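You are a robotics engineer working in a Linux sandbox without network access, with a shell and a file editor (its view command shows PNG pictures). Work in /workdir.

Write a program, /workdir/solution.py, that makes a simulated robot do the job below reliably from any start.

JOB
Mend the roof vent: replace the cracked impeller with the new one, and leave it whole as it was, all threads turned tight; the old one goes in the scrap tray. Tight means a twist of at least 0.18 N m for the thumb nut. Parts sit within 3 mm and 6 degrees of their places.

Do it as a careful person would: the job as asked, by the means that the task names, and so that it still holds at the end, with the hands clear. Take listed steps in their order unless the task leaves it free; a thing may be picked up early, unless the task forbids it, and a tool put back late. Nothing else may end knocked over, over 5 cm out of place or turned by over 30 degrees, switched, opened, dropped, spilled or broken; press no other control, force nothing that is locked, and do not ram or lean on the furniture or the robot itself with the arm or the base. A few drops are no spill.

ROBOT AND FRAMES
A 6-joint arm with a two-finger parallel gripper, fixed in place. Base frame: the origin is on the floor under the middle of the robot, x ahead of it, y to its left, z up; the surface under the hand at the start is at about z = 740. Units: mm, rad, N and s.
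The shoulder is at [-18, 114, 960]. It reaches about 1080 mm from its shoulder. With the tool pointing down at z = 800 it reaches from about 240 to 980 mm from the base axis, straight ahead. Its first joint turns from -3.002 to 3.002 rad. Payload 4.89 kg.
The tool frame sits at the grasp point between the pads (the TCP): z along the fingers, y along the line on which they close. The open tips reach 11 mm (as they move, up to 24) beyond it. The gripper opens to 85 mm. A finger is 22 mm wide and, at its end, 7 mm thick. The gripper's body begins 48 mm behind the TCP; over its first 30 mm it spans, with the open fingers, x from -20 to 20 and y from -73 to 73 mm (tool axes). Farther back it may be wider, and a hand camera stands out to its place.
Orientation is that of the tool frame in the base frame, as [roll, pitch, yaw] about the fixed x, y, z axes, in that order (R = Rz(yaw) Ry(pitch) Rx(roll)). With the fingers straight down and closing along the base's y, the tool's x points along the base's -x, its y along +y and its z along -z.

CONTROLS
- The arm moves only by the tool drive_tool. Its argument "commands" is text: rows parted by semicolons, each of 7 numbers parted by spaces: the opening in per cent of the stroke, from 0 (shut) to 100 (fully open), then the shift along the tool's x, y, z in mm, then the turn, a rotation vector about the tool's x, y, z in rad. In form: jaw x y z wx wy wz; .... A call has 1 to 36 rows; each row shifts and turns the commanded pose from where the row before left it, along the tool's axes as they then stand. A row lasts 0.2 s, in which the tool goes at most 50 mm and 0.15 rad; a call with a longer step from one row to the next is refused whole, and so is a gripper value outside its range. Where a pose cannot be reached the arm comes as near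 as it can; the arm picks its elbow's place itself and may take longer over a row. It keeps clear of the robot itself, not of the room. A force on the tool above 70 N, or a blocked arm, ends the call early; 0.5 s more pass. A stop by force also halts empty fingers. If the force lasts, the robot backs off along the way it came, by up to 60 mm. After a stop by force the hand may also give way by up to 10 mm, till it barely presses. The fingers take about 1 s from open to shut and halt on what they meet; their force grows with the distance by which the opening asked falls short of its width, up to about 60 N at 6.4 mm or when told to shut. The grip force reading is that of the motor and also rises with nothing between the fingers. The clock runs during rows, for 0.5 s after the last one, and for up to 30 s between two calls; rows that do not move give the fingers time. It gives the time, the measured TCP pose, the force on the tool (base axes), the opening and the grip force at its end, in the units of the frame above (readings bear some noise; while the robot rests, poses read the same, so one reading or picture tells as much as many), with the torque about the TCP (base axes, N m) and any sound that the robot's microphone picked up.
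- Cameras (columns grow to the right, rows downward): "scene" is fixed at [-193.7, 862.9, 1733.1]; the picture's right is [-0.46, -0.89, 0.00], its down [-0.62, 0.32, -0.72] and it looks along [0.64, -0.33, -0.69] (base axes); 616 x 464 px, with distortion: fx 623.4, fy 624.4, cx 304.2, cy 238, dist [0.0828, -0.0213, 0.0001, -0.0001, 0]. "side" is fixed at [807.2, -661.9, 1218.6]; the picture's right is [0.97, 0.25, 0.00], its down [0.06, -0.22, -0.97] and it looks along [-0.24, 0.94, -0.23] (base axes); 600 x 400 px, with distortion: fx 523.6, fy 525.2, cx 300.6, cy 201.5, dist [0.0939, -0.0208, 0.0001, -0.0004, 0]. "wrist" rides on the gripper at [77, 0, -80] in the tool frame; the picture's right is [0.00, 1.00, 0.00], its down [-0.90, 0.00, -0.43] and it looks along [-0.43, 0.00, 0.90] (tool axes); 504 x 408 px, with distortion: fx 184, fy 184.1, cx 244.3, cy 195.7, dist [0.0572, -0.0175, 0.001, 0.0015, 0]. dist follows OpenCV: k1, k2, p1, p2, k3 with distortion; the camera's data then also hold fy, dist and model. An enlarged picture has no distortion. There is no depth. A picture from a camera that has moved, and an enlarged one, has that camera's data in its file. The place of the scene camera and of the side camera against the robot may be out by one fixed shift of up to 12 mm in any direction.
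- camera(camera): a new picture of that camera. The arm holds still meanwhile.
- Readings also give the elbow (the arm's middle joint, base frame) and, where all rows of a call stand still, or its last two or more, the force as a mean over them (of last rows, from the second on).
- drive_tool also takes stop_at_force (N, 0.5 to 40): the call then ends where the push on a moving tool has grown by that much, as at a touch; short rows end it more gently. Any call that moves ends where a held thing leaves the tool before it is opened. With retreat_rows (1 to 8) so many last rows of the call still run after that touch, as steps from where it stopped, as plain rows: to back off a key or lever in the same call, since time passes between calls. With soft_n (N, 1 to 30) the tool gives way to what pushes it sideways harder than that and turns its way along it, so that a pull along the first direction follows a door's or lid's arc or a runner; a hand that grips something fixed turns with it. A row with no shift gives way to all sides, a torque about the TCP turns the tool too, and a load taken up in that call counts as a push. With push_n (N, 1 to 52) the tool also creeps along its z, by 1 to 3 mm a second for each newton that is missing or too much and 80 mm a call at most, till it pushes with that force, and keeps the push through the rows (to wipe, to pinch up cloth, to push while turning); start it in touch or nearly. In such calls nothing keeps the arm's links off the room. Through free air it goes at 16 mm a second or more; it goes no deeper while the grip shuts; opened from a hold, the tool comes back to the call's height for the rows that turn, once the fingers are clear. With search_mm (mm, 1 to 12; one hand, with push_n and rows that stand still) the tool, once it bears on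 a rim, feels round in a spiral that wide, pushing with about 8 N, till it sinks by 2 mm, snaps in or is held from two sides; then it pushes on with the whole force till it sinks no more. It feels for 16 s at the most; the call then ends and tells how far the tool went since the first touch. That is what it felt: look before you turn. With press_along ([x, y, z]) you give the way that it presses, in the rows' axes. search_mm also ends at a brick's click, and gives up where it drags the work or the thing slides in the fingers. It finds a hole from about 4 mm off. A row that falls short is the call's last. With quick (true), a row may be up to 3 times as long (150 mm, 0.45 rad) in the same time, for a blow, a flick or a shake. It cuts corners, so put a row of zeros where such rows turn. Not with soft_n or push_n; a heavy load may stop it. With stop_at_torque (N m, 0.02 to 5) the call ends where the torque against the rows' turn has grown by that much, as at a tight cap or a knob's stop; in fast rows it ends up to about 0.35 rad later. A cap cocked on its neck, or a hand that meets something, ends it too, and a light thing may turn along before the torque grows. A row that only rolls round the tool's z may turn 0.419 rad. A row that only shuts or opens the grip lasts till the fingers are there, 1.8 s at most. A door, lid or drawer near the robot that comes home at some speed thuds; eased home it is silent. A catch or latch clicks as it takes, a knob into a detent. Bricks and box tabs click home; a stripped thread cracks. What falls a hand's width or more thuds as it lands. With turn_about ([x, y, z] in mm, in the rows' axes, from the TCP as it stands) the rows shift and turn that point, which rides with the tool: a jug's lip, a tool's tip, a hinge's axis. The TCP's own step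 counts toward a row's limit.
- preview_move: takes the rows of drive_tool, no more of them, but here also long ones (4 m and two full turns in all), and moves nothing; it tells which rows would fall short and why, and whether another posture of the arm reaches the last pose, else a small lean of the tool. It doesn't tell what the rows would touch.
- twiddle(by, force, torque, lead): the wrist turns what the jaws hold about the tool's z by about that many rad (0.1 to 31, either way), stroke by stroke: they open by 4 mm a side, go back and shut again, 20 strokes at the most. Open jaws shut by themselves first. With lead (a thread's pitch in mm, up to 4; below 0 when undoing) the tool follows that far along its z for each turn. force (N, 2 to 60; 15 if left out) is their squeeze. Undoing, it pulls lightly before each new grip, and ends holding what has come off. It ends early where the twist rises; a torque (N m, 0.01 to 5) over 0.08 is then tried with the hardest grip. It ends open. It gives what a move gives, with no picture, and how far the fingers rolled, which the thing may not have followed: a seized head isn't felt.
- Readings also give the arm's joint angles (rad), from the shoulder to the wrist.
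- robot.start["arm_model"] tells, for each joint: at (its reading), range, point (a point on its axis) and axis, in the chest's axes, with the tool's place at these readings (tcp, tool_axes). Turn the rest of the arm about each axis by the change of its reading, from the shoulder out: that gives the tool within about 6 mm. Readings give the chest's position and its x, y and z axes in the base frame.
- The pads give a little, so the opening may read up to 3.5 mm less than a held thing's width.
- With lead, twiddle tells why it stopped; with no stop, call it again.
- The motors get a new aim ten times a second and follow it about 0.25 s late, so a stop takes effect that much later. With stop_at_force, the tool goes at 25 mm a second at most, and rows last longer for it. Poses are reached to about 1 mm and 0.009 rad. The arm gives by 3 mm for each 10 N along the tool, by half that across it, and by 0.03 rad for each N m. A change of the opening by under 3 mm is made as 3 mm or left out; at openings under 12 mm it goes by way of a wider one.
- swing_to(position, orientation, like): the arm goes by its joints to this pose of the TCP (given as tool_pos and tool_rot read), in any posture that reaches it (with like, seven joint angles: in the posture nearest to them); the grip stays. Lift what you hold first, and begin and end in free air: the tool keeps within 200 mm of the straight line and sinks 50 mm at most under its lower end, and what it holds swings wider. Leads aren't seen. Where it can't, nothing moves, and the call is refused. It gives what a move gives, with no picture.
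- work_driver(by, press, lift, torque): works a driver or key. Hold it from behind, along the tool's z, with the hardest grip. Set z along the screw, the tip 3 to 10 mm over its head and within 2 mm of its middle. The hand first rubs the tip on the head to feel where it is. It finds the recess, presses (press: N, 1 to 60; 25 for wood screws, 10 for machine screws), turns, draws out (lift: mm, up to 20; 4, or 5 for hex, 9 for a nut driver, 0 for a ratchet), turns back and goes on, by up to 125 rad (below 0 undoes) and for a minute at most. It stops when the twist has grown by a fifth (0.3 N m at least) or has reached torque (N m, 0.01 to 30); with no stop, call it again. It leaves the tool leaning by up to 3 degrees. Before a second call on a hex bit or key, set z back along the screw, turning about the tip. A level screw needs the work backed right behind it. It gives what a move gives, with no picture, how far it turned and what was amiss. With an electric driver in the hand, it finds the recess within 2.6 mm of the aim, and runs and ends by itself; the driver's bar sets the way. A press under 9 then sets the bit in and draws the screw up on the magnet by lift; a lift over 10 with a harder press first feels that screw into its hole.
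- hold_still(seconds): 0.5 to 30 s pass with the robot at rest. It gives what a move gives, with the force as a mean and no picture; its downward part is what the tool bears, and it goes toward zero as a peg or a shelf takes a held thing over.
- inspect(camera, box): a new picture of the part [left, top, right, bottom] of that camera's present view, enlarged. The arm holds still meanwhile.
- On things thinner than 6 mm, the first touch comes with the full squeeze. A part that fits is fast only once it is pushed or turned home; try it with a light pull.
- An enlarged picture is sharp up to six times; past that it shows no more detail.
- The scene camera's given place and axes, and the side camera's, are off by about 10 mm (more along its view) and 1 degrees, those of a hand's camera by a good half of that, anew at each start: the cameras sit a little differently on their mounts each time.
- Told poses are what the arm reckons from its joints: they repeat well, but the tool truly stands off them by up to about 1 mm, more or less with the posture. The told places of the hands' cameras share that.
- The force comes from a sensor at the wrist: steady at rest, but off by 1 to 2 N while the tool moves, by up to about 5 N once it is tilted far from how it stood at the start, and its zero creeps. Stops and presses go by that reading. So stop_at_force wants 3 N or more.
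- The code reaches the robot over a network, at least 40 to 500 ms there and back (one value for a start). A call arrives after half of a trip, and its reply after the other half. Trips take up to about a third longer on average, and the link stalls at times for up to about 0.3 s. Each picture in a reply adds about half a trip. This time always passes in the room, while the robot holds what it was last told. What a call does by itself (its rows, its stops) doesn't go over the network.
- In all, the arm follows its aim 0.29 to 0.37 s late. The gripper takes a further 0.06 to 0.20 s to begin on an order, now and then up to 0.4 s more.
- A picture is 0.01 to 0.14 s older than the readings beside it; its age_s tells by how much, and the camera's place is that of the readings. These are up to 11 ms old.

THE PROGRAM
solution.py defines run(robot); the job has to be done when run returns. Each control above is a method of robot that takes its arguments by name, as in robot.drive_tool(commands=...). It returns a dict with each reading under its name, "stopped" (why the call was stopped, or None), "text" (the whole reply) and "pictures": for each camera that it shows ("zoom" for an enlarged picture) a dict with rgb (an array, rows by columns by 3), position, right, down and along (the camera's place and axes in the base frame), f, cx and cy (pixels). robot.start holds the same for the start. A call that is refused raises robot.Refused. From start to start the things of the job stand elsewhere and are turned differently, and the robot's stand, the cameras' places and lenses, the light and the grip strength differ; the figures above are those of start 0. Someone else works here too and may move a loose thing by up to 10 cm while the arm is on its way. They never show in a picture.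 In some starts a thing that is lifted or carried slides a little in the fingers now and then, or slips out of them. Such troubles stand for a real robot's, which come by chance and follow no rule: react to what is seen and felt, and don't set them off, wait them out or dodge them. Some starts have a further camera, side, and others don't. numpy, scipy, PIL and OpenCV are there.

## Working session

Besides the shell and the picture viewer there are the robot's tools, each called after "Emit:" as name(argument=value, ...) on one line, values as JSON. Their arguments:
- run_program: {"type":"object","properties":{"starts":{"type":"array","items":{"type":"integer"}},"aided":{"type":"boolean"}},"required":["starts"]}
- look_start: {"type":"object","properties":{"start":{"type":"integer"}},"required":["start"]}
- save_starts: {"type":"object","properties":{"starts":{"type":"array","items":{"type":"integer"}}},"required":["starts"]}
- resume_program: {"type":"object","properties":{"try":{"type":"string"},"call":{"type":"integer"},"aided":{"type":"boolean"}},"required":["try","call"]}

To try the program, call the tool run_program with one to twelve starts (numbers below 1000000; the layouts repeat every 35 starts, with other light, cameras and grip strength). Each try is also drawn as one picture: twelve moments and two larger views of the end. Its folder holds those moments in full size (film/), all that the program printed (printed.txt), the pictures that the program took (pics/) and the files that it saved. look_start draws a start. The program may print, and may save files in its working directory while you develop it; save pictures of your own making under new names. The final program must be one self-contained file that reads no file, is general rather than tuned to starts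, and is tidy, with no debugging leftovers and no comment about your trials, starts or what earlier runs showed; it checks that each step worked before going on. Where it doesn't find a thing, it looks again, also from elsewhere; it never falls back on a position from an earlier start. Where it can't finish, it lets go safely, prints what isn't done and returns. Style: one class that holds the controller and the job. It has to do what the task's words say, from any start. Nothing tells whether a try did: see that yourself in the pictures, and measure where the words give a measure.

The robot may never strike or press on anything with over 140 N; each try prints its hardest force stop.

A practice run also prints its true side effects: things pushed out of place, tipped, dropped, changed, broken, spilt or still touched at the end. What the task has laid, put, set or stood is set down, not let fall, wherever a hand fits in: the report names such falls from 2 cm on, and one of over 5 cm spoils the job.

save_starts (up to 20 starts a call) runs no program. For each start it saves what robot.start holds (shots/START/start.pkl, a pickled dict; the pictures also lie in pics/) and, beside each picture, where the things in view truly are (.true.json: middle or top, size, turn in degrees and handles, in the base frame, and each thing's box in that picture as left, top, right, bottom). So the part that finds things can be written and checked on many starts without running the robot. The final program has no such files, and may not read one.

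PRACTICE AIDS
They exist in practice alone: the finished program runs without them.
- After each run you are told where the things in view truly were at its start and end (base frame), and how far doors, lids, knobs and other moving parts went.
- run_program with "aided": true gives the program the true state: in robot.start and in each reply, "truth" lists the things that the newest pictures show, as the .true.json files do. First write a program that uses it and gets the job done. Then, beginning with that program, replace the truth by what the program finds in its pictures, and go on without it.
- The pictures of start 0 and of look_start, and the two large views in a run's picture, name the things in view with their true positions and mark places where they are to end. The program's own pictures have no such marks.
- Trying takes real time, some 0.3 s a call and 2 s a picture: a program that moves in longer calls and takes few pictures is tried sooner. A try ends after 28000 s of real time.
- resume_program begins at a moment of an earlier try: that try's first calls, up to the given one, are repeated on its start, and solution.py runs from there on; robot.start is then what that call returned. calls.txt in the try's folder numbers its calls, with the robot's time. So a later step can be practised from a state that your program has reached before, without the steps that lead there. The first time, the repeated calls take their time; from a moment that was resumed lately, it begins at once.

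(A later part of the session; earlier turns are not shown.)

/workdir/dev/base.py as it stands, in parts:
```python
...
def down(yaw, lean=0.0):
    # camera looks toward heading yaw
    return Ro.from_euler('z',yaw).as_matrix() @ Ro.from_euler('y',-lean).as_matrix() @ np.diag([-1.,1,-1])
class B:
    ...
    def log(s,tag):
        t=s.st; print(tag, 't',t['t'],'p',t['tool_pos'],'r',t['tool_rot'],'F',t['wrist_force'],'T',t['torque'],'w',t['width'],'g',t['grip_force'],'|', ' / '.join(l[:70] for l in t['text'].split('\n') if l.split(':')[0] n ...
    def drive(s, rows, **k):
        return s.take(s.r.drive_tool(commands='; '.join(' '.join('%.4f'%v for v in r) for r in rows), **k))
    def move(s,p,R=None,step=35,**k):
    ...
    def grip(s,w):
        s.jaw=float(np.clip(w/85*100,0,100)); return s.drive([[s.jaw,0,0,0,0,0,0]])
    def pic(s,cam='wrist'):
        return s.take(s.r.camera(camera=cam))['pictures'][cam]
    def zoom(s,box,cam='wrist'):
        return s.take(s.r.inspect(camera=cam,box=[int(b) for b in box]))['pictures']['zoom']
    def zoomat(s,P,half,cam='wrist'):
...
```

```bash
cd /workdir; head -22 runs/009_start1/printed.txt;  tail -3 runs/009_start1/calls.txt
```

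```text
nut t 523.6 p [318.7, 574.5, 765.5] r [-3.138, -0.005, -2.356] F [-1.0, -0.3, 0.5] T [0.04, -0.15, -0.01] w 0.0 g 41.8 | mean force: [-0.85, -0.12, 0.37]
lift t 524.9 p [319.7, 575.0, 869.9] r [3.138, 0.002, -2.356] F [-0.2, 0.0, 0.1] T [0.01, -0.03, -0.04] w 0.0 g 42.0 | 
carry t 526.9 p [491.6, 610.7, 868.8] r [3.138, -0.002, -2.356] F [0.3, -0.7, 0.5] T [0.1, 0.02, -0.01] w 0.0 g 41.6 | 
above 3 t 528.8 p [493.3, 609.9, 858.3] r [-3.137, 0.0, -2.363] F [-0.2, 0.2, 2.9] T [0.01, -0.03, -0.04] w 0.0 g 41.9 | 
  in t 529.9 p [493.4, 609.9, 858.3] r [-3.137, 0.0, -2.363] F [-0.3, 0.7, 1.6] T [-0.01, -0.08, -0.02] w 0.0 g 42.0 | stopped in row 3: the force on the tool changed by as much as was aske
{'name': 'thumb nut', 'centre': [491.0, 612.0, 828.0], 'size': [28.0, 28.0, 13.0], 'yaw': -32.0, 'tilt': 0, 'foot_top_z': [821.0, 834.0]}
above 2 t 532.8 p [493.1, 610.7, 858.1] r [-3.136, 0.0, -2.354] F [-0.2, -0.5, 2.4] T [0.02, 0.01, -0.01] w 0.0 g 41.8 | 
  in t 533.9 p [493.1, 610.7, 858.1] r [-3.136, 0.0, -2.354] F [0.6, -0.4, 0.6] T [0.12, 0.03, -0.02] w 0.0 g 42.0 | stopped in row 3: the force on the tool changed by as much as was aske
{'name': 'thumb nut', 'centre': [491.0, 612.0, 828.0], 'size': [28.0, 28.0, 13.0], 'yaw': -32.0, 'tilt': 0, 'foot_top_z': [821.0, 834.0]}
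above 1 t 536.8 p [491.8, 610.4, 858.1] r [3.137, 0.004, -2.361] F [0.5, 0.0, 4.5] T [-0.02, 0.09, -0.02] w 0.0 g 41.9 | 
  in t 537.9 p [491.8, 610.4, 858.1] r [3.138, 0.002, -2.36] F [0.9, 0.8, 1.2] T [-0.01, 0.03, -0.01] w 0.0 g 41.6 | stopped in row 3: the force on the tool changed by as much as was aske
{'name': 'thumb nut', 'centre': [491.0, 612.0, 828.0], 'size': [28.0, 28.0, 13.0], 'yaw': -32.0, 'tilt': 0, 'foot_top_z': [821.0, 834.0]}
above 0 t 540.9 p [491.6, 612.0, 858.2] r [-3.138, -0.002, -2.36] F [-0.3, 0.3, 2.5] T [-0.02, -0.05, 0.0] w 0.0 g 41.8 | 
  in t 542.0 p [491.6, 612.0, 858.2] r [-3.138, -0.002, -2.36] F [0.5, 0.4, 0.9] T [0.02, -0.03, -0.01] w 0.0 g 41.6 | stopped in row 2: the force on the tool changed by as much as was aske
{'name': 'thumb nut', 'centre': [491.0, 612.0, 828.0], 'size': [28.0, 28.0, 13.0], 'yaw': -32.0, 'tilt': 0, 'foot_top_z': [821.0, 834.0]}
back t 544.2 p [491.4, 612.2, 858.3] r [3.14, -0.003, 0.045] F [-0.3, 0.7, 2.7] T [0.14, -0.1, -0.05] w 0.0 g 41.6 | 
fwd t 546.3 p [491.1, 611.9, 857.8] r [-3.14, -0.001, -2.358] F [-1.5, 0.2, 3.0] T [0.07, 0.09, 0.01] w 0.0 g 42.3 | 
fwd t 548.4 p [491.0, 611.6, 857.4] r [-3.142, 0.002, 1.522] F [-2.5, -0.5, 3.7] T [0.12, 0.01, 0.01] w 0.0 g 41.4 | 
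{'name': 'thumb nut', 'centre': [491.0, 612.0, 827.0], 'size': [28.0, 28.0, 13.0], 'yaw': 94.0, 'tilt': 0, 'foot_top_z': [821.0, 834.0]}
  ret t 553.3 p [491.5, 611.5, 856.3] r [3.14, -0.002, 0.044] F [0.4, -0.4, 0.1] T [0.06, 0.05, -0.01] w 38.1 g 0.1 | 
  shut t 554.9 p [491.1, 612.2, 857.3] r [-3.142, -0.002, 0.044] F [-0.5, 1.1, 2.5] T [0.07, 0.07, -0.03] w 0.0 g 44.2 | mean force: [-0.22, 0.38, 1.93]
fwd t 555.9 p [491.1, 611.2, 857.4] r [-3.142, 0.0, -0.168] F [-0.6, -0.3, 0.8] T [0.08, -0.1, 0.0] w 0.0 g 43.3 | stopped in row 3: the held thing left the tool; the commanded pose is 
227 581.2 s drive_tool
228 583.8 s drive_tool
229 585.5 s drive_tool
```

View /workdir/runs/009_start1/film.png

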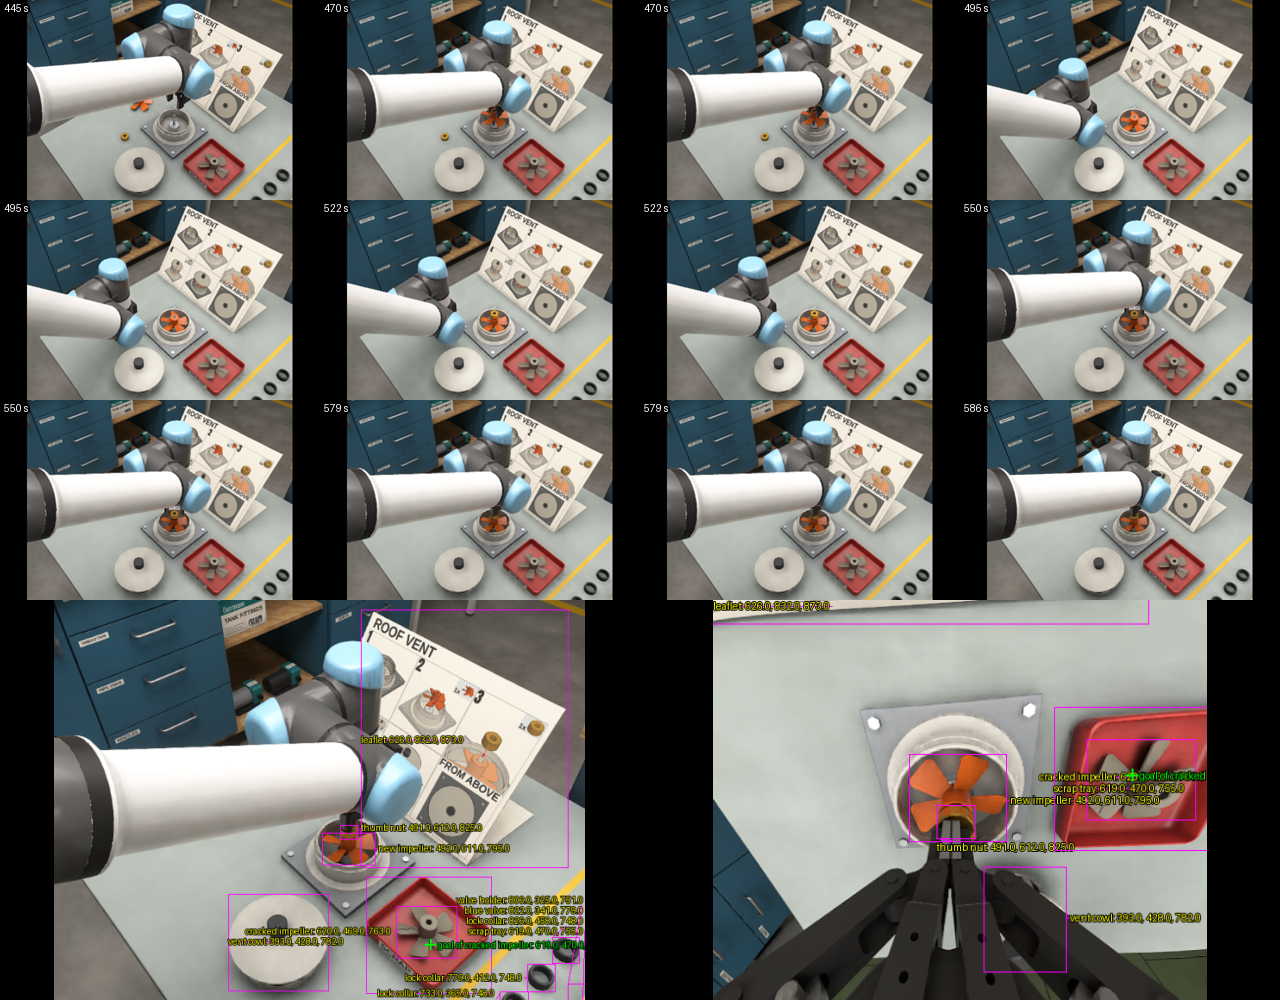

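```bash
cd /workdir; diff <(head -177 runs/009_start1/calls.txt) <(head -177 runs/008_start1/calls.txt) | head -20; sed -n 150,185p runs/009_start1/calls.txt | tr '\n' ';'; ls runs/009_start1/film runs/009_start1/pics | tail -60 | tr '\n' ' '
```

```text
158,177c158,177
< 158 495.9 s drive_tool
< 159 497.7 s drive_tool
< 160 498.6 s drive_tool
< 161 499.6 s drive_tool
< 162 501.0 s drive_tool
< 163 501.1 s inspect
< 164 502.0 s drive_tool
< 165 503.0 s drive_tool
< 166 503.9 s drive_tool
< 167 505.4 s drive_tool
< 168 505.4 s inspect
< 169 506.4 s drive_tool
< 170 507.4 s drive_tool
< 171 508.3 s drive_tool
< 172 509.8 s drive_tool
< 173 509.8 s inspect
< 174 510.8 s drive_tool
< 175 511.9 s drive_tool
< 176 512.8 s drive_tool
150 485.4 s drive_tool;151 486.8 s drive_tool;152 487.9 s drive_tool;153 488.0 s inspect;154 489.8 s drive_tool;155 491.1 s drive_tool;156 493.2 s drive_tool;157 494.6 s drive_tool;158 495.9 s drive_tool;159 497.7 s drive_tool;160 498.6 s drive_tool;161 499.6 s drive_tool;162 501.0 s drive_tool;163 501.1 s inspect;164 502.0 s drive_tool;165 503.0 s drive_tool;166 503.9 s drive_tool;167 505.4 s drive_tool;168 505.4 s inspect;169 506.4 s drive_tool;170 507.4 s drive_tool;171 508.3 s drive_tool;172 509.8 s drive_tool;173 509.8 s inspect;174 510.8 s drive_tool;175 511.9 s drive_tool;176 512.8 s drive_tool;177 514.2 s drive_tool;178 515.2 s drive_tool;179 516.6 s drive_tool;180 518.5 s drive_tool;181 519.9 s drive_tool;182 522.0 s drive_tool;183 523.6 s drive_tool;184 524.9 s drive_tool;185 526.9 s drive_tool;runs/009_start1/film: 00_445s.png 01_470s.png 02_470s.png 03_495s.png 04_495s.png 05_522s.png 06_522s.png 07_550s.png 08_550s.png 09_579s.png 10_579s.png 11_586s.png  runs/009_start1/pics: 217_zoom.json 217_zoom.png 222_zoom.json 222_zoom.png 227_zoom.json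 227_zoom.png 232_zoom.json 232_zoom.png 236_zoom.json 236_zoom.png 243_zoom.json 243_zoom.png 249_zoom.json 249_zoom.png 256_zoom.json 256_zoom.png 
```

```bash
cd /workdir; cat > dev/e7.py <<'E'
def run(robot):
    b=B(robot); b.jaw=0
    c=np.array([491.4,611.6,0]); R=down(np.pi/4)
    U=np.array([.7071,-.7071,0]); V=np.array([.7071,.7071,0]); Z=np.array([0,0,1.])
    b.move(b.p+Z*20); b.grip(38); b.move(c+Z*870,down(np.pi/4+2.6)); b.move(c+Z*870,down(np.pi/4+2.6)); b.zoom([205,190,295,270]); z=b.truth['thumb nut']['foot_top_z'][0]; print(z)
    b.move(c+Z*(z+25.5)); b.log('at')
    done=False
    for k in range(6):
        b.grip(0); b.log('  shut')
        slow = b.p[2]<841.3
        if not slow:
            b.drive([[0,0,0,1.25*0.4/6.283,0,0,0.4]]*13,stop_at_torque=0.1); b.log('fwd')
        else:
            for i in range(52):
                b.drive([[0,0,0,1.25*0.1/6.283,0,0,0.1]]); b.log('step')
                if abs(b.st['torque'][2])>0.3: done=True; break
        b.zoom([205,190,295,270]); print(b.truth['thumb nut'], b.truth['new impeller']['yaw'])
        if done: break
        b.grip(38); b.drive([[b.jaw,0,0,0,0,0,-0.4]]*13); b.log('  ret')
E
cat dev/base.py dev/e7.py > solution.py
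```

```text
(no output)
```

Emit:
resume_program(try="009_start1", call=229, aided=true)

```text
start 1: the program ran to its end; ended at 718 s after 116 calls; force stops 0; side effects: rv nut is still touched; picture: runs/010_start1/film.png
truly, at the start (base frame, mm): new impeller middle [357.0, 739.0, 759.0], turned -54.0 degrees; vent cowl middle [491.0, 612.0, 831.0], turned -45.0 degrees; cracked impeller middle [492.0, 611.0, 795.0], turned -45.0 degrees; scrap top [619.0, 470.0, 744.0], turned -45.0 degrees
truly, at the end (base frame, mm): new impeller middle [492.0, 611.0, 795.0], turned -56.0 degrees; thumb nut middle [491.0, 612.0, 821.0], turned -31.0 degrees; vent cowl middle [393.0, 428.0, 782.0], turned -44.0 degrees; cracked impeller middle [620.0, 469.0, 763.0], turned -39.0 degrees; scrap top [619.0, 470.0, 744.0], turned -45.0 degrees; scrap tray middle [619.0, 470.0, 755.0], turned -45.0 degrees; leaflet middle [626.0, 832.0, 873.0], turned -47.0 degrees; lock collar middle [733.0, 365.0, 748.0], turned -45.0 degrees; lock collar middle [779.0, 412.0, 748.0], turned -45.0 degrees; lock collar middle [686.0, 318.0, 748.0], turned -45.0 degrees; lock collar middle [826.0, 458.0, 748.0], turned -45.0 degrees; yellow valve middle [783.0, 303.0, 779.0], turned -45.0 degrees; blue valve middle [822.0, 341.0, 779.0], turned -45.0 degrees; red valve middle [745.0, 264.0, 779.0], turned -45.0 degrees; valve holder middle [806.0, 325.0, 751.0], turned -45.0 degrees; green valve middle [860.0, 379.0, 779.0], turned -45.0 degrees
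 0.0, -1.553] F [-0.6, 0.2, 0.0] T [-0.01, -0.09, 0.01] w 27.2 g 53.8 | 
step t 699.8 p [491.7, 611.6, 840.2] r [-3.138, 0.0, -1.653] F [-0.1, -0.1, -0.3] T [0.02, -0.03, 0.01] w 27.2 g 53.3 | 
step t 700.7 p [491.7, 611.6, 840.2] r [-3.138, 0.0, -1.75] F [-0.3, 0.1, -0.1] T [0.0, -0.06, 0.0] w 27.2 g 54.0 | 
step t 701.7 p [491.7, 611.6, 840.2] r [-3.138, 0.0, -1.857] F [0.1, 0.0, -0.2] T [0.01, -0.02, 0.01] w 27.2 g 53.7 | 
step t 702.6 p [491.7, 611.6, 840.2] r [-3.136, 0.0, -1.955] F [-0.3, 0.1, 0.0] T [0.0, -0.06, 0.01] w 27.2 g 53.7 | 
step t 703.6 p [491.7, 611.6, 840.1] r [-3.138, 0.0, -2.056] F [-0.3, 0.1, -0.1] T [-0.01, -0.07, 0.02] w 27.2 g 54.4 | 
step t 704.5 p [491.7, 611.6, 840.1] r [-3.138, 0.0, -2.152] F [-0.7, -0.2, 0.4] T [0.03, -0.13, 0.01] w 27.2 g 54.0 | 
step t 705.5 p [491.7, 611.6, 840.1] r [-3.136, 0.0, -2.256] F [-0.3, 0.2, 0.4] T [-0.01, -0.06, 0.02] w 27.2 g 53.8 | 
step t 706.4 p [491.7, 611.6, 840.1] r [-3.138, 0.0, -2.354] F [-0.1, 0.0, 0.0] T [0.0, -0.06, 0.02] w 27.2 g 54.1 | 
step t 707.4 p [491.7, 611.6, 840.1] r [-3.138, 0.002, -2.456] F [0.0, 0.1, 0.2] T [0.0, -0.03, 0.02] w 27.2 g 53.7 | 
step t 708.4 p [491.7, 611.9, 840.0] r [-3.138, 0.003, -2.555] F [-0.2, 0.0, 0.1] T [0.02, -0.08, 0.01] w 27.2 g 54.0 | 
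step t 709.4 p [491.7, 611.9, 840.0] r [-3.138, 0.004, -2.655] F [-0.6, -0.3, 0.2] T [0.04, -0.11, 0.02] w 27.2 g 53.7 | 
step t 710.4 p [491.7, 611.9, 840.0] r [-3.138, 0.004, -2.752] F [-0.5, 0.1, -0.4] T [-0.03, -0.11, 0.02] w 27.2 g 54.1 | 
step t 711.4 p [491.7, 611.9, 840.0] r [-3.138, 0.003, -2.852] F [-0.6, 0.3, -0.1] T [-0.03, -0.1, 0.0] w 27.2 g 54.3 | 
step t 713.3 p [491.7, 611.9, 840.0] r [-3.138, 0.004, -2.957] F [0.1, -0.4, 0.2] T [0.0, -0.09, -0.01] w 27.2 g 54.2 | 
step t 714.2 p [491.7, 611.9, 840.0] r [-3.142, 0.003, -3.053] F [0.1, 0.6, -3.2] T [-0.21, -0.08, 0.01] w 27.2 g 53.1 | 
step t 715.2 p [491.7, 611.9, 840.0] r [-3.14, 0.003, 3.129] F [-0.1, -0.3, -3.1] T [0.0, 0.01, 0.02] w 27.2 g 53.6 | 
step t 716.1 p [491.7, 611.9, 839.9] r [-3.14, 0.003, 3.03] F [-0.5, 0.2, -3.9] T [-0.1, -0.06, 0.12] w 27.2 g 54.0 | 
step t 717.1 p [491.8, 611.9, 840.0] r [-3.139, 0.004, 2.937] F [0.0, -0.7, -3.1] T [0.04, -0.01, 0.29] w 27.2 g 52.9 | 
step t 718.0 p [491.9, 611.9, 840.1] r [-3.14, 0.004, 2.843] F [-0.1, -0.5, 0.0] T [-0.05, -0.03, 0.47] w 27.2 g 53.5 | 
{'name': 'thumb nut', 'centre': [491.0, 612.0, 821.0], 'size': [28.0, 28.0, 13.0], 'yaw': -31.0, 'tilt': 0, 'foot_top_z': [814.0, 827.0]} -56.0
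```

```bash
cd /workdir; grep -v step runs/010_start1/printed.txt; grep step runs/010_start1/printed.txt | awk '{print $7,$11,$19}' | tr '\n' ' ';  tail -3 runs/010_start1/calls.txt
```

```text
819.0
at t 591.5 p [491.6, 610.9, 844.6] r [3.14, 0.002, 0.246] F [0.5, -0.4, -0.1] T [0.06, 0.06, -0.01] w 38.1 g 0.0 | 
  shut t 593.0 p [491.5, 611.4, 844.6] r [-3.141, 0.002, 0.246] F [-0.5, 1.9, 1.0] T [0.13, -0.01, -0.01] w 28.0 g 53.6 | mean force: [-0.2, 1.18, 0.46]
fwd t 596.4 p [491.5, 611.3, 843.6] r [-3.141, 0.002, 1.323] F [-0.9, -0.2, 2.6] T [0.08, -0.12, 0.01] w 28.0 g 52.8 | 
{'name': 'thumb nut', 'centre': [491.0, 612.0, 824.0], 'size': [28.0, 28.0, 13.0], 'yaw': -12.0, 'tilt': 0, 'foot_top_z': [818.0, 831.0]} -56.0
  ret t 601.2 p [491.7, 611.4, 842.9] r [3.141, 0.0, 0.24] F [-0.4, 0.1, -0.3] T [-0.01, -0.07, -0.02] w 37.5 g 0.1 | 
  shut t 602.7 p [491.6, 611.6, 843.0] r [3.141, 0.0, 0.24] F [-0.8, 0.9, 0.3] T [0.03, -0.09, -0.02] w 28.0 g 53.6 | mean force: [-0.75, 0.53, 0.13]
fwd t 606.9 p [491.8, 611.4, 841.9] r [3.141, 0.0, 1.327] F [-0.7, 0.1, 0.1] T [-0.01, -0.11, 0.02] w 28.0 g 53.7 | 
{'name': 'thumb nut', 'centre': [491.0, 612.0, 823.0], 'size': [28.0, 28.0, 13.0], 'yaw': 50.0, 'tilt': 0, 'foot_top_z': [817.0, 830.0]} -56.0
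  ret t 611.7 p [491.8, 611.4, 841.8] r [3.14, 0.003, 0.243] F [-0.2, -0.1, 0.3] T [0.02, -0.04, -0.01] w 37.5 g 0.1 | 
  shut t 613.2 p [491.8, 611.5, 841.9] r [3.14, 0.003, 0.243] F [-0.6, 0.3, 1.0] T [0.06, -0.08, -0.02] w 27.7 g 53.9 | mean force: [-0.44, 0.17, 0.66]
fwd t 616.6 p [491.7, 611.8, 840.8] r [3.138, 0.002, 1.33] F [-0.5, -0.3, 0.6] T [0.01, -0.1, 0.02] w 27.7 g 53.5 | 
{'name': 'thumb nut', 'centre': [491.0, 612.0, 822.0], 'size': [28.0, 28.0, 13.0], 'yaw': 112.0, 'tilt': 0, 'foot_top_z': [816.0, 829.0]} -56.0
  ret t 621.4 p [491.7, 611.8, 840.6] r [3.14, 0.003, 0.243] F [-0.7, -0.3, 0.2] T [0.04, -0.11, -0.02] w 38.4 g 0.1 | 
  shut t 622.9 p [491.7, 611.8, 840.7] r [3.14, 0.003, 0.243] F [-0.7, 0.0, 0.3] T [0.03, -0.09, -0.02] w 27.7 g 53.6 | mean force: [-0.73, 0.08, 0.25]
{'name': 'thumb nut', 'centre': [491.0, 612.0, 821.0], 'size': [28.0, 28.0, 13.0], 'yaw': 176.0, 'tilt': 0, 'foot_top_z': [815.0, 828.0]} -56.0
  ret t 679.8 p [491.7, 611.5, 840.5] r [-3.136, 0.0, 0.245] F [0.2, -0.7, -0.2] T [0.1, 0.0, -0.02] w 38.4 g 0.0 | 
  shut t 681.4 p [491.8, 611.5, 840.6] r [-3.136, 0.0, 0.243] F [0.5, -0.9, 0.5] T [0.05, 0.02, -0.02] w 27.2 g 53.7 | mean force: [0.39, -0.8, -0.11]
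{'name': 'thumb nut', 'centre': [491.0, 612.0, 821.0], 'size': [28.0, 28.0, 13.0], 'yaw': -31.0, 'tilt': 0, 'foot_top_z': [814.0, 827.0]} -56.0
840.6] 0.143] 0.0] 840.6] 0.044] 0.0] 840.6] -0.054] 0.01] 840.6] -0.155] 0.01] 840.6] -0.253] 0.01] 840.5] -0.354] 0.02] 840.5] -0.454] 0.01] 840.5] -0.553] 0.02] 840.5] -0.657] 0.01] 840.5] -0.757] 0.01] 840.4] -0.853] 0.01] 840.4] -0.953] 0.0] 840.4] -1.052] 0.01] 840.4] -1.152] 0.01] 840.4] -1.257] 0.01] 840.3] -1.355] 0.0] 840.3] -1.457] 0.01] 840.3] -1.555] 0.01] 840.3] -1.656] 0.02] 840.3] -1.754] 0.01] 840.3] -1.855] 0.01] 840.0] -1.955] 0.01] 840.0] -2.054] 0.0] 840.0] -2.153] 0.01] 840.0] -2.255] 0.01] 840.0] -2.353] 0.02] 839.9] -2.458] 0.02] 839.9] -2.557] 0.01] 839.9] -2.658] 0.01] 839.9] -2.754] 0.02] 839.9] -2.858] 0.01] 839.8] -2.957] 0.01] 839.8] -3.052] 0.02] 839.8] 3.129] 0.01] 839.8] 3.028] 0.01] 839.8] 2.929] 0.01] 839.7] 2.829] 0.01] 839.7] 2.731] 0.02] 839.7] 2.628] 0.01] 839.7] 2.525] 0.02] 839.6] 2.429] 0.01] 839.6] 2.327] 0.02] 839.6] 2.227] 0.01] 839.5] 2.124] 0.02] 839.5] 2.03] 0.04] 839.5] 1.929] 0.02] 839.5] 1.829] 0.01] 839.7] 1.73] 0.03] 839.8] 1.625] 0.01] 839.8] 1.525] 0.02] 839.8] 1.428] 0.02] 839.8] 1.326] 0.03] 840.6] 0.145] 0.01] 840.6] 0.044] 0.03] 840.5] -0.052] 0.02] 840.5] -0.154] 0.01] 840.5] -0.251] 0.02] 840.5] -0.352] 0.01] 840.5] -0.452] 0.02] 840.4] -0.552] 0.01] 840.4] -0.657] 0.01] 840.4] -0.756] 0.01] 840.4] -0.855] 0.02] 840.4] -0.956] 0.02] 840.3] -1.052] 0.02] 840.3] -1.155] 0.01] 840.3] -1.257] 0.01] 840.3] -1.352] 0.01] 840.3] -1.454] 0.01] 840.2] -1.553] 0.01] 840.2] -1.653] 0.01] 840.2] -1.75] 0.0] 840.2] -1.857] 0.01] 840.2] -1.955] 0.01] 840.1] -2.056] 0.02] 840.1] -2.152] 0.01] 840.1] -2.256] 0.02] 840.1] -2.354] 0.02] 840.1] -2.456] 0.02] 840.0] -2.555] 0.01] 840.0] -2.655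] 0.02] 840.0] -2.752] 0.02] 840.0] -2.852] 0.0] 840.0] -2.957] -0.01] 840.0] -3.053] 0.01] 840.0] 3.129] 0.02] 839.9] 3.03] 0.12] 840.0] 2.937] 0.29] 840.1] 2.843] 0.47] 343 717.1 s drive_tool
344 718.0 s drive_tool
345 718.1 s inspect
```

```bash
cd /workdir; cat > dev/e8.py <<'E'
def run(robot):
    b=B(robot); b.jaw=0
    c=np.array([491.4,611.6,0]); R=down(np.pi/4)
    U=np.array([.7071,-.7071,0]); V=np.array([.7071,.7071,0]); Z=np.array([0,0,1.])
    b.grip(42); b.log('open'); b.move(b.p+Z*60); b.move(c+Z*900,R); b.zoomat(c+Z*810,60)
    q=np.array([393,427.5,0.])
    b.move(q+Z*900,R); b.move(q+Z*850,R); b.zoomat(q+Z*820,30); b.move(q+Z*828,R,stop_at_force=5); b.grip(0); b.log('knob')
    b.move(q+Z*935,R); b.log('lift'); b.move(c+Z*935,R); b.log('carry'); b.zoom([180,170,320,290]); print(b.truth['vent cowl'])
    for off in (4,3,2,1,0):
        b.move(c+Z*892+off*U,R); b.move(c+Z*891+off*U,R); b.log('above %d'%off)
        b.drive([[0,0,0,5,0,0,0]]*4,stop_at_force=5); b.log('  in')
        if off: b.move(b.p*[1,1,0]+Z*895,R); b.log('  out')
    for i in range(12):
        b.drive([[0,0,0,1.5,0,0,0]]); b.log('push')
        if b.st['wrist_force'][2]>48: break
    b.zoom([180,170,320,290]); print(b.truth['vent cowl'])
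    b.move(b.p+Z*0.0); 
    b.zoom([270,220,340,280],'side')
E
cat dev/base.py dev/e8.py > solution.py
```

```text
(no output)
```

Emit:
resume_program(try="010_start1", call=344, aided=true)

```text
start 1: the program ran to its end; ended at 768 s after 46 calls; force stops 0; side effects: rv cowl is still touched; picture: runs/011_start1/film.png
truly, at the start (base frame, mm): new impeller middle [357.0, 739.0, 759.0], turned -54.0 degrees; vent cowl middle [491.0, 612.0, 831.0], turned -45.0 degrees; cracked impeller middle [492.0, 611.0, 795.0], turned -45.0 degrees; scrap top [619.0, 470.0, 744.0], turned -45.0 degrees
truly, at the end (base frame, mm): new impeller middle [492.0, 611.0, 795.0], turned -56.0 degrees; thumb nut middle [491.0, 612.0, 821.0], turned -31.0 degrees; vent cowl middle [492.0, 612.0, 830.0], turned -44.0 degrees; cracked impeller middle [620.0, 469.0, 763.0], turned -39.0 degrees; scrap top [619.0, 470.0, 744.0], turned -45.0 degrees; scrap tray middle [619.0, 470.0, 755.0], turned -45.0 degrees; leaflet middle [626.0, 832.0, 873.0], turned -47.0 degrees; lock collar middle [733.0, 365.0, 748.0], turned -45.0 degrees; lock collar middle [779.0, 412.0, 748.0], turned -45.0 degrees; lock collar middle [686.0, 318.0, 748.0], turned -45.0 degrees; lock collar middle [826.0, 458.0, 748.0], turned -45.0 degrees; yellow valve middle [783.0, 303.0, 779.0], turned -45.0 degrees; blue valve middle [822.0, 341.0, 779.0], turned -45.0 degrees; red valve middle [745.0, 264.0, 779.0], turned -45.0 degrees; valve holder middle [806.0, 325.0, 751.0], turned -45.0 degrees; green valve middle [860.0, 379.0, 779.0], turned -45.0 degrees
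747.8 p [492.3, 610.5, 894.8] r [3.142, -0.002, -2.353] F [-0.4, -0.3, -1.3] T [0.05, -0.07, -0.02] w 30.0 g 53.9 | 
above 1 t 749.7 p [492.2, 610.3, 890.8] r [-3.135, 0.004, -2.353] F [-0.2, 0.0, -0.4] T [0.0, -0.03, -0.01] w 30.0 g 53.3 | 
  in t 751.3 p [492.3, 611.4, 878.3] r [-3.136, 0.005, -2.353] F [-1.4, 0.2, -0.1] T [0.04, -0.12, -0.01] w 30.0 g 53.9 | stopped in row 4: the force on the tool changed by as much as was aske
  out t 752.2 p [492.2, 611.2, 894.6] r [3.14, -0.002, -2.352] F [-0.4, -0.2, -1.5] T [0.04, -0.08, -0.03] w 30.0 g 53.1 | 
above 0 t 754.1 p [491.4, 611.3, 891.0] r [3.14, -0.002, -2.353] F [-0.2, -0.3, -1.4] T [0.03, -0.04, -0.01] w 30.0 g 53.9 | 
  in t 755.7 p [491.7, 611.0, 878.0] r [-3.14, -0.002, -2.352] F [-0.7, 0.9, 1.1] T [-0.13, -0.18, 0.0] w 30.0 g 54.2 | stopped in row 4: the force on the tool changed by as much as was aske
push t 756.6 p [491.7, 611.0, 877.9] r [-3.14, -0.002, -2.352] F [-1.0, 0.9, 3.2] T [-0.22, -0.17, -0.01] w 30.0 g 53.6 | 
push t 757.6 p [491.7, 611.0, 877.8] r [-3.14, -0.002, -2.352] F [-1.0, 0.4, 5.1] T [-0.2, -0.15, -0.01] w 30.0 g 53.9 | 
push t 758.5 p [491.9, 611.0, 877.8] r [-3.14, -0.002, -2.352] F [-1.8, 0.0, 9.0] T [-0.22, -0.17, 0.0] w 30.0 g 53.6 | 
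push t 759.5 p [492.0, 611.1, 877.8] r [-3.14, -0.002, -2.352] F [-1.9, -0.2, 11.1] T [-0.24, -0.09, -0.01] w 30.0 g 53.8 | 
push t 760.5 p [492.0, 611.2, 877.7] r [-3.14, -0.002, -2.352] F [-2.8, -0.7, 14.8] T [-0.28, -0.1, -0.01] w 30.0 g 53.9 | 
push t 761.4 p [492.0, 611.3, 877.7] r [-3.14, -0.002, -2.352] F [-3.1, -1.2, 16.8] T [-0.29, -0.05, -0.01] w 30.0 g 53.7 | 
push t 762.4 p [492.0, 611.4, 877.7] r [-3.14, -0.002, -2.352] F [-3.8, -2.2, 20.7] T [-0.28, -0.04, -0.01] w 30.0 g 53.9 | 
push t 763.3 p [492.0, 611.5, 877.6] r [-3.14, 0.0, -2.352] F [-4.4, -2.7, 22.6] T [-0.27, -0.06, -0.01] w 30.0 g 53.3 | 
push t 764.3 p [491.9, 611.7, 877.6] r [3.141, 0.0, -2.352] F [-4.3, -3.2, 26.2] T [-0.27, 0.01, 0.0] w 30.0 g 53.7 | 
push t 765.2 p [492.2, 611.9, 877.2] r [-3.141, 0.002, -2.353] F [-4.2, -2.9, 27.7] T [-0.25, 0.01, 0.0] w 30.0 g 53.8 | 
push t 766.2 p [492.3, 611.6, 875.4] r [-3.142, 0.005, -2.353] F [-2.4, -4.2, 27.9] T [-0.1, 0.06, 0.06] w 30.0 g 53.3 | heard: snap
push t 767.1 p [492.2, 611.6, 875.4] r [3.141, 0.007, -2.353] F [-2.4, -4.2, 29.9] T [-0.09, 0.07, -0.03] w 30.0 g 53.8 | 
{'name': 'vent cowl', 'centre': [492.0, 612.0, 830.0], 'size': [148.0, 148.0, 85.0], 'yaw': -44.0, 'tilt': 0, 'foot_top_z': [787.0, 873.0]}
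```

```bash
cd /workdir; head -16 runs/011_start1/printed.txt;  tail -3 runs/011_start1/calls.txt
```

```text
open t 720.3 p [491.7, 611.4, 841.1] r [-3.14, 0.004, 2.826] F [-0.7, -0.2, -0.2] T [0.02, -0.12, -0.02] w 42.0 g 0.2 | mean force: [-0.5, -0.15, -0.55]
knob t 730.7 p [392.9, 427.6, 828.5] r [-3.14, -0.002, -2.358] F [-0.4, -0.1, -0.6] T [0.04, -0.12, -0.03] w 30.0 g 53.8 | mean force: [-0.41, -0.01, -0.41]
lift t 732.3 p [393.0, 427.8, 934.4] r [-3.141, -0.002, -2.358] F [-0.3, -0.1, -1.9] T [0.0, -0.05, -0.02] w 30.0 g 53.9 | 
carry t 734.2 p [490.9, 612.1, 935.7] r [-3.141, -0.002, -2.358] F [-0.4, -0.8, -1.3] T [0.11, -0.08, -0.02] w 30.0 g 54.1 | 
{'name': 'vent cowl', 'centre': [491.0, 612.0, 890.0], 'size': [148.0, 148.0, 85.0], 'yaw': -44.0, 'tilt': 0, 'foot_top_z': [847.0, 932.0]}
above 4 t 736.4 p [494.6, 609.6, 891.2] r [-3.141, -0.002, -2.349] F [-0.5, -0.2, -1.4] T [0.03, -0.09, -0.01] w 30.0 g 53.9 | 
  in t 738.0 p [493.6, 609.6, 878.1] r [3.14, -0.002, -2.351] F [-1.1, 1.0, 1.0] T [-0.03, -0.1, -0.02] w 30.0 g 54.7 | stopped in row 4: the force on the tool changed by as much as was aske
  out t 738.9 p [494.4, 609.4, 895.3] r [-3.14, -0.004, -2.358] F [-0.6, 0.3, -1.7] T [-0.04, -0.09, -0.02] w 30.0 g 53.7 | 
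above 3 t 740.8 p [493.5, 609.4, 890.8] r [-3.14, 0.007, -2.358] F [0.1, 0.0, -1.7] T [0.01, 0.0, -0.01] w 30.0 g 53.7 | 
  in t 742.4 p [493.5, 609.8, 877.8] r [-3.138, 0.007, -2.358] F [-1.0, 0.0, 1.1] T [0.06, -0.14, -0.03] w 30.0 g 53.7 | stopped in row 4: the force on the tool changed by as much as was aske
  out t 743.4 p [493.5, 608.9, 895.5] r [3.135, -0.001, -2.351] F [-0.4, -0.3, -1.5] T [0.04, -0.05, -0.02] w 30.0 g 53.5 | 
above 2 t 745.3 p [492.7, 611.0, 891.2] r [-3.137, -0.002, -2.353] F [-0.5, -0.3, -0.8] T [0.04, -0.09, -0.02] w 30.0 g 53.5 | 
  in t 746.8 p [492.2, 610.5, 878.3] r [-3.14, -0.002, -2.353] F [-1.8, 0.8, 0.8] T [-0.03, -0.17, -0.01] w 30.0 g 53.1 | stopped in row 4: the force on the tool changed by as much as was aske
  out t 747.8 p [492.3, 610.5, 894.8] r [3.142, -0.002, -2.353] F [-0.4, -0.3, -1.3] T [0.05, -0.07, -0.02] w 30.0 g 53.9 | 
above 1 t 749.7 p [492.2, 610.3, 890.8] r [-3.135, 0.004, -2.353] F [-0.2, 0.0, -0.4] T [0.0, -0.03, -0.01] w 30.0 g 53.3 | 
  in t 751.3 p [492.3, 611.4, 878.3] r [-3.136, 0.005, -2.353] F [-1.4, 0.2, -0.1] T [0.04, -0.12, -0.01] w 30.0 g 53.9 | stopped in row 4: the force on the tool changed by as much as was aske
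388 767.2 s inspect
389 768.3 s drive_tool
390 768.4 s inspect
```

```bash
cd /workdir; cat > dev/e9.py <<'E'
def run(robot):
    b=B(robot)
    c=np.array(b.truth['vent cowl']['centre']); c[2]=0; Z=np.array([0,0,1.])
    h=np.arctan2(c[1],c[0]); V=np.array([np.cos(h),np.sin(h),0]); U=np.array([np.sin(h),-np.cos(h),0])
    b.move(c-200*V+Z*1050,down(h)); b.log('survey'); b.drive([[100,0,0,0,0,0,0]]*2); b.pic()
    b.move(c-120*V+Z*1000,down(h,0.2)); b.log('survey'); b.drive([[100,0,0,0,0,0,0]]*2); b.pic()
    for du,dv,z,yaw in [(0,0,960,0),(50,-20,915,0),(-50,-20,915,0),(0,0,915,2.0),(0,0,915,-2.0),(0,0,905,0)]:
        b.move(c+du*U+dv*V+Z*z,down(h+yaw)); b.log('view'); b.drive([[100,0,0,0,0,0,0]]*2); b.log('  still'); b.zoomat(c+Z*840,85)
    b.zoomat(c+Z*865,25)
    b.move(c+Z*915); b.grip(0); b.move(c+Z*885,stop_at_force=4); b.log('touch')
    b.move(c+Z*915)
E
cat dev/base.py dev/e9.py > solution.py
```

```text
(no output)
```

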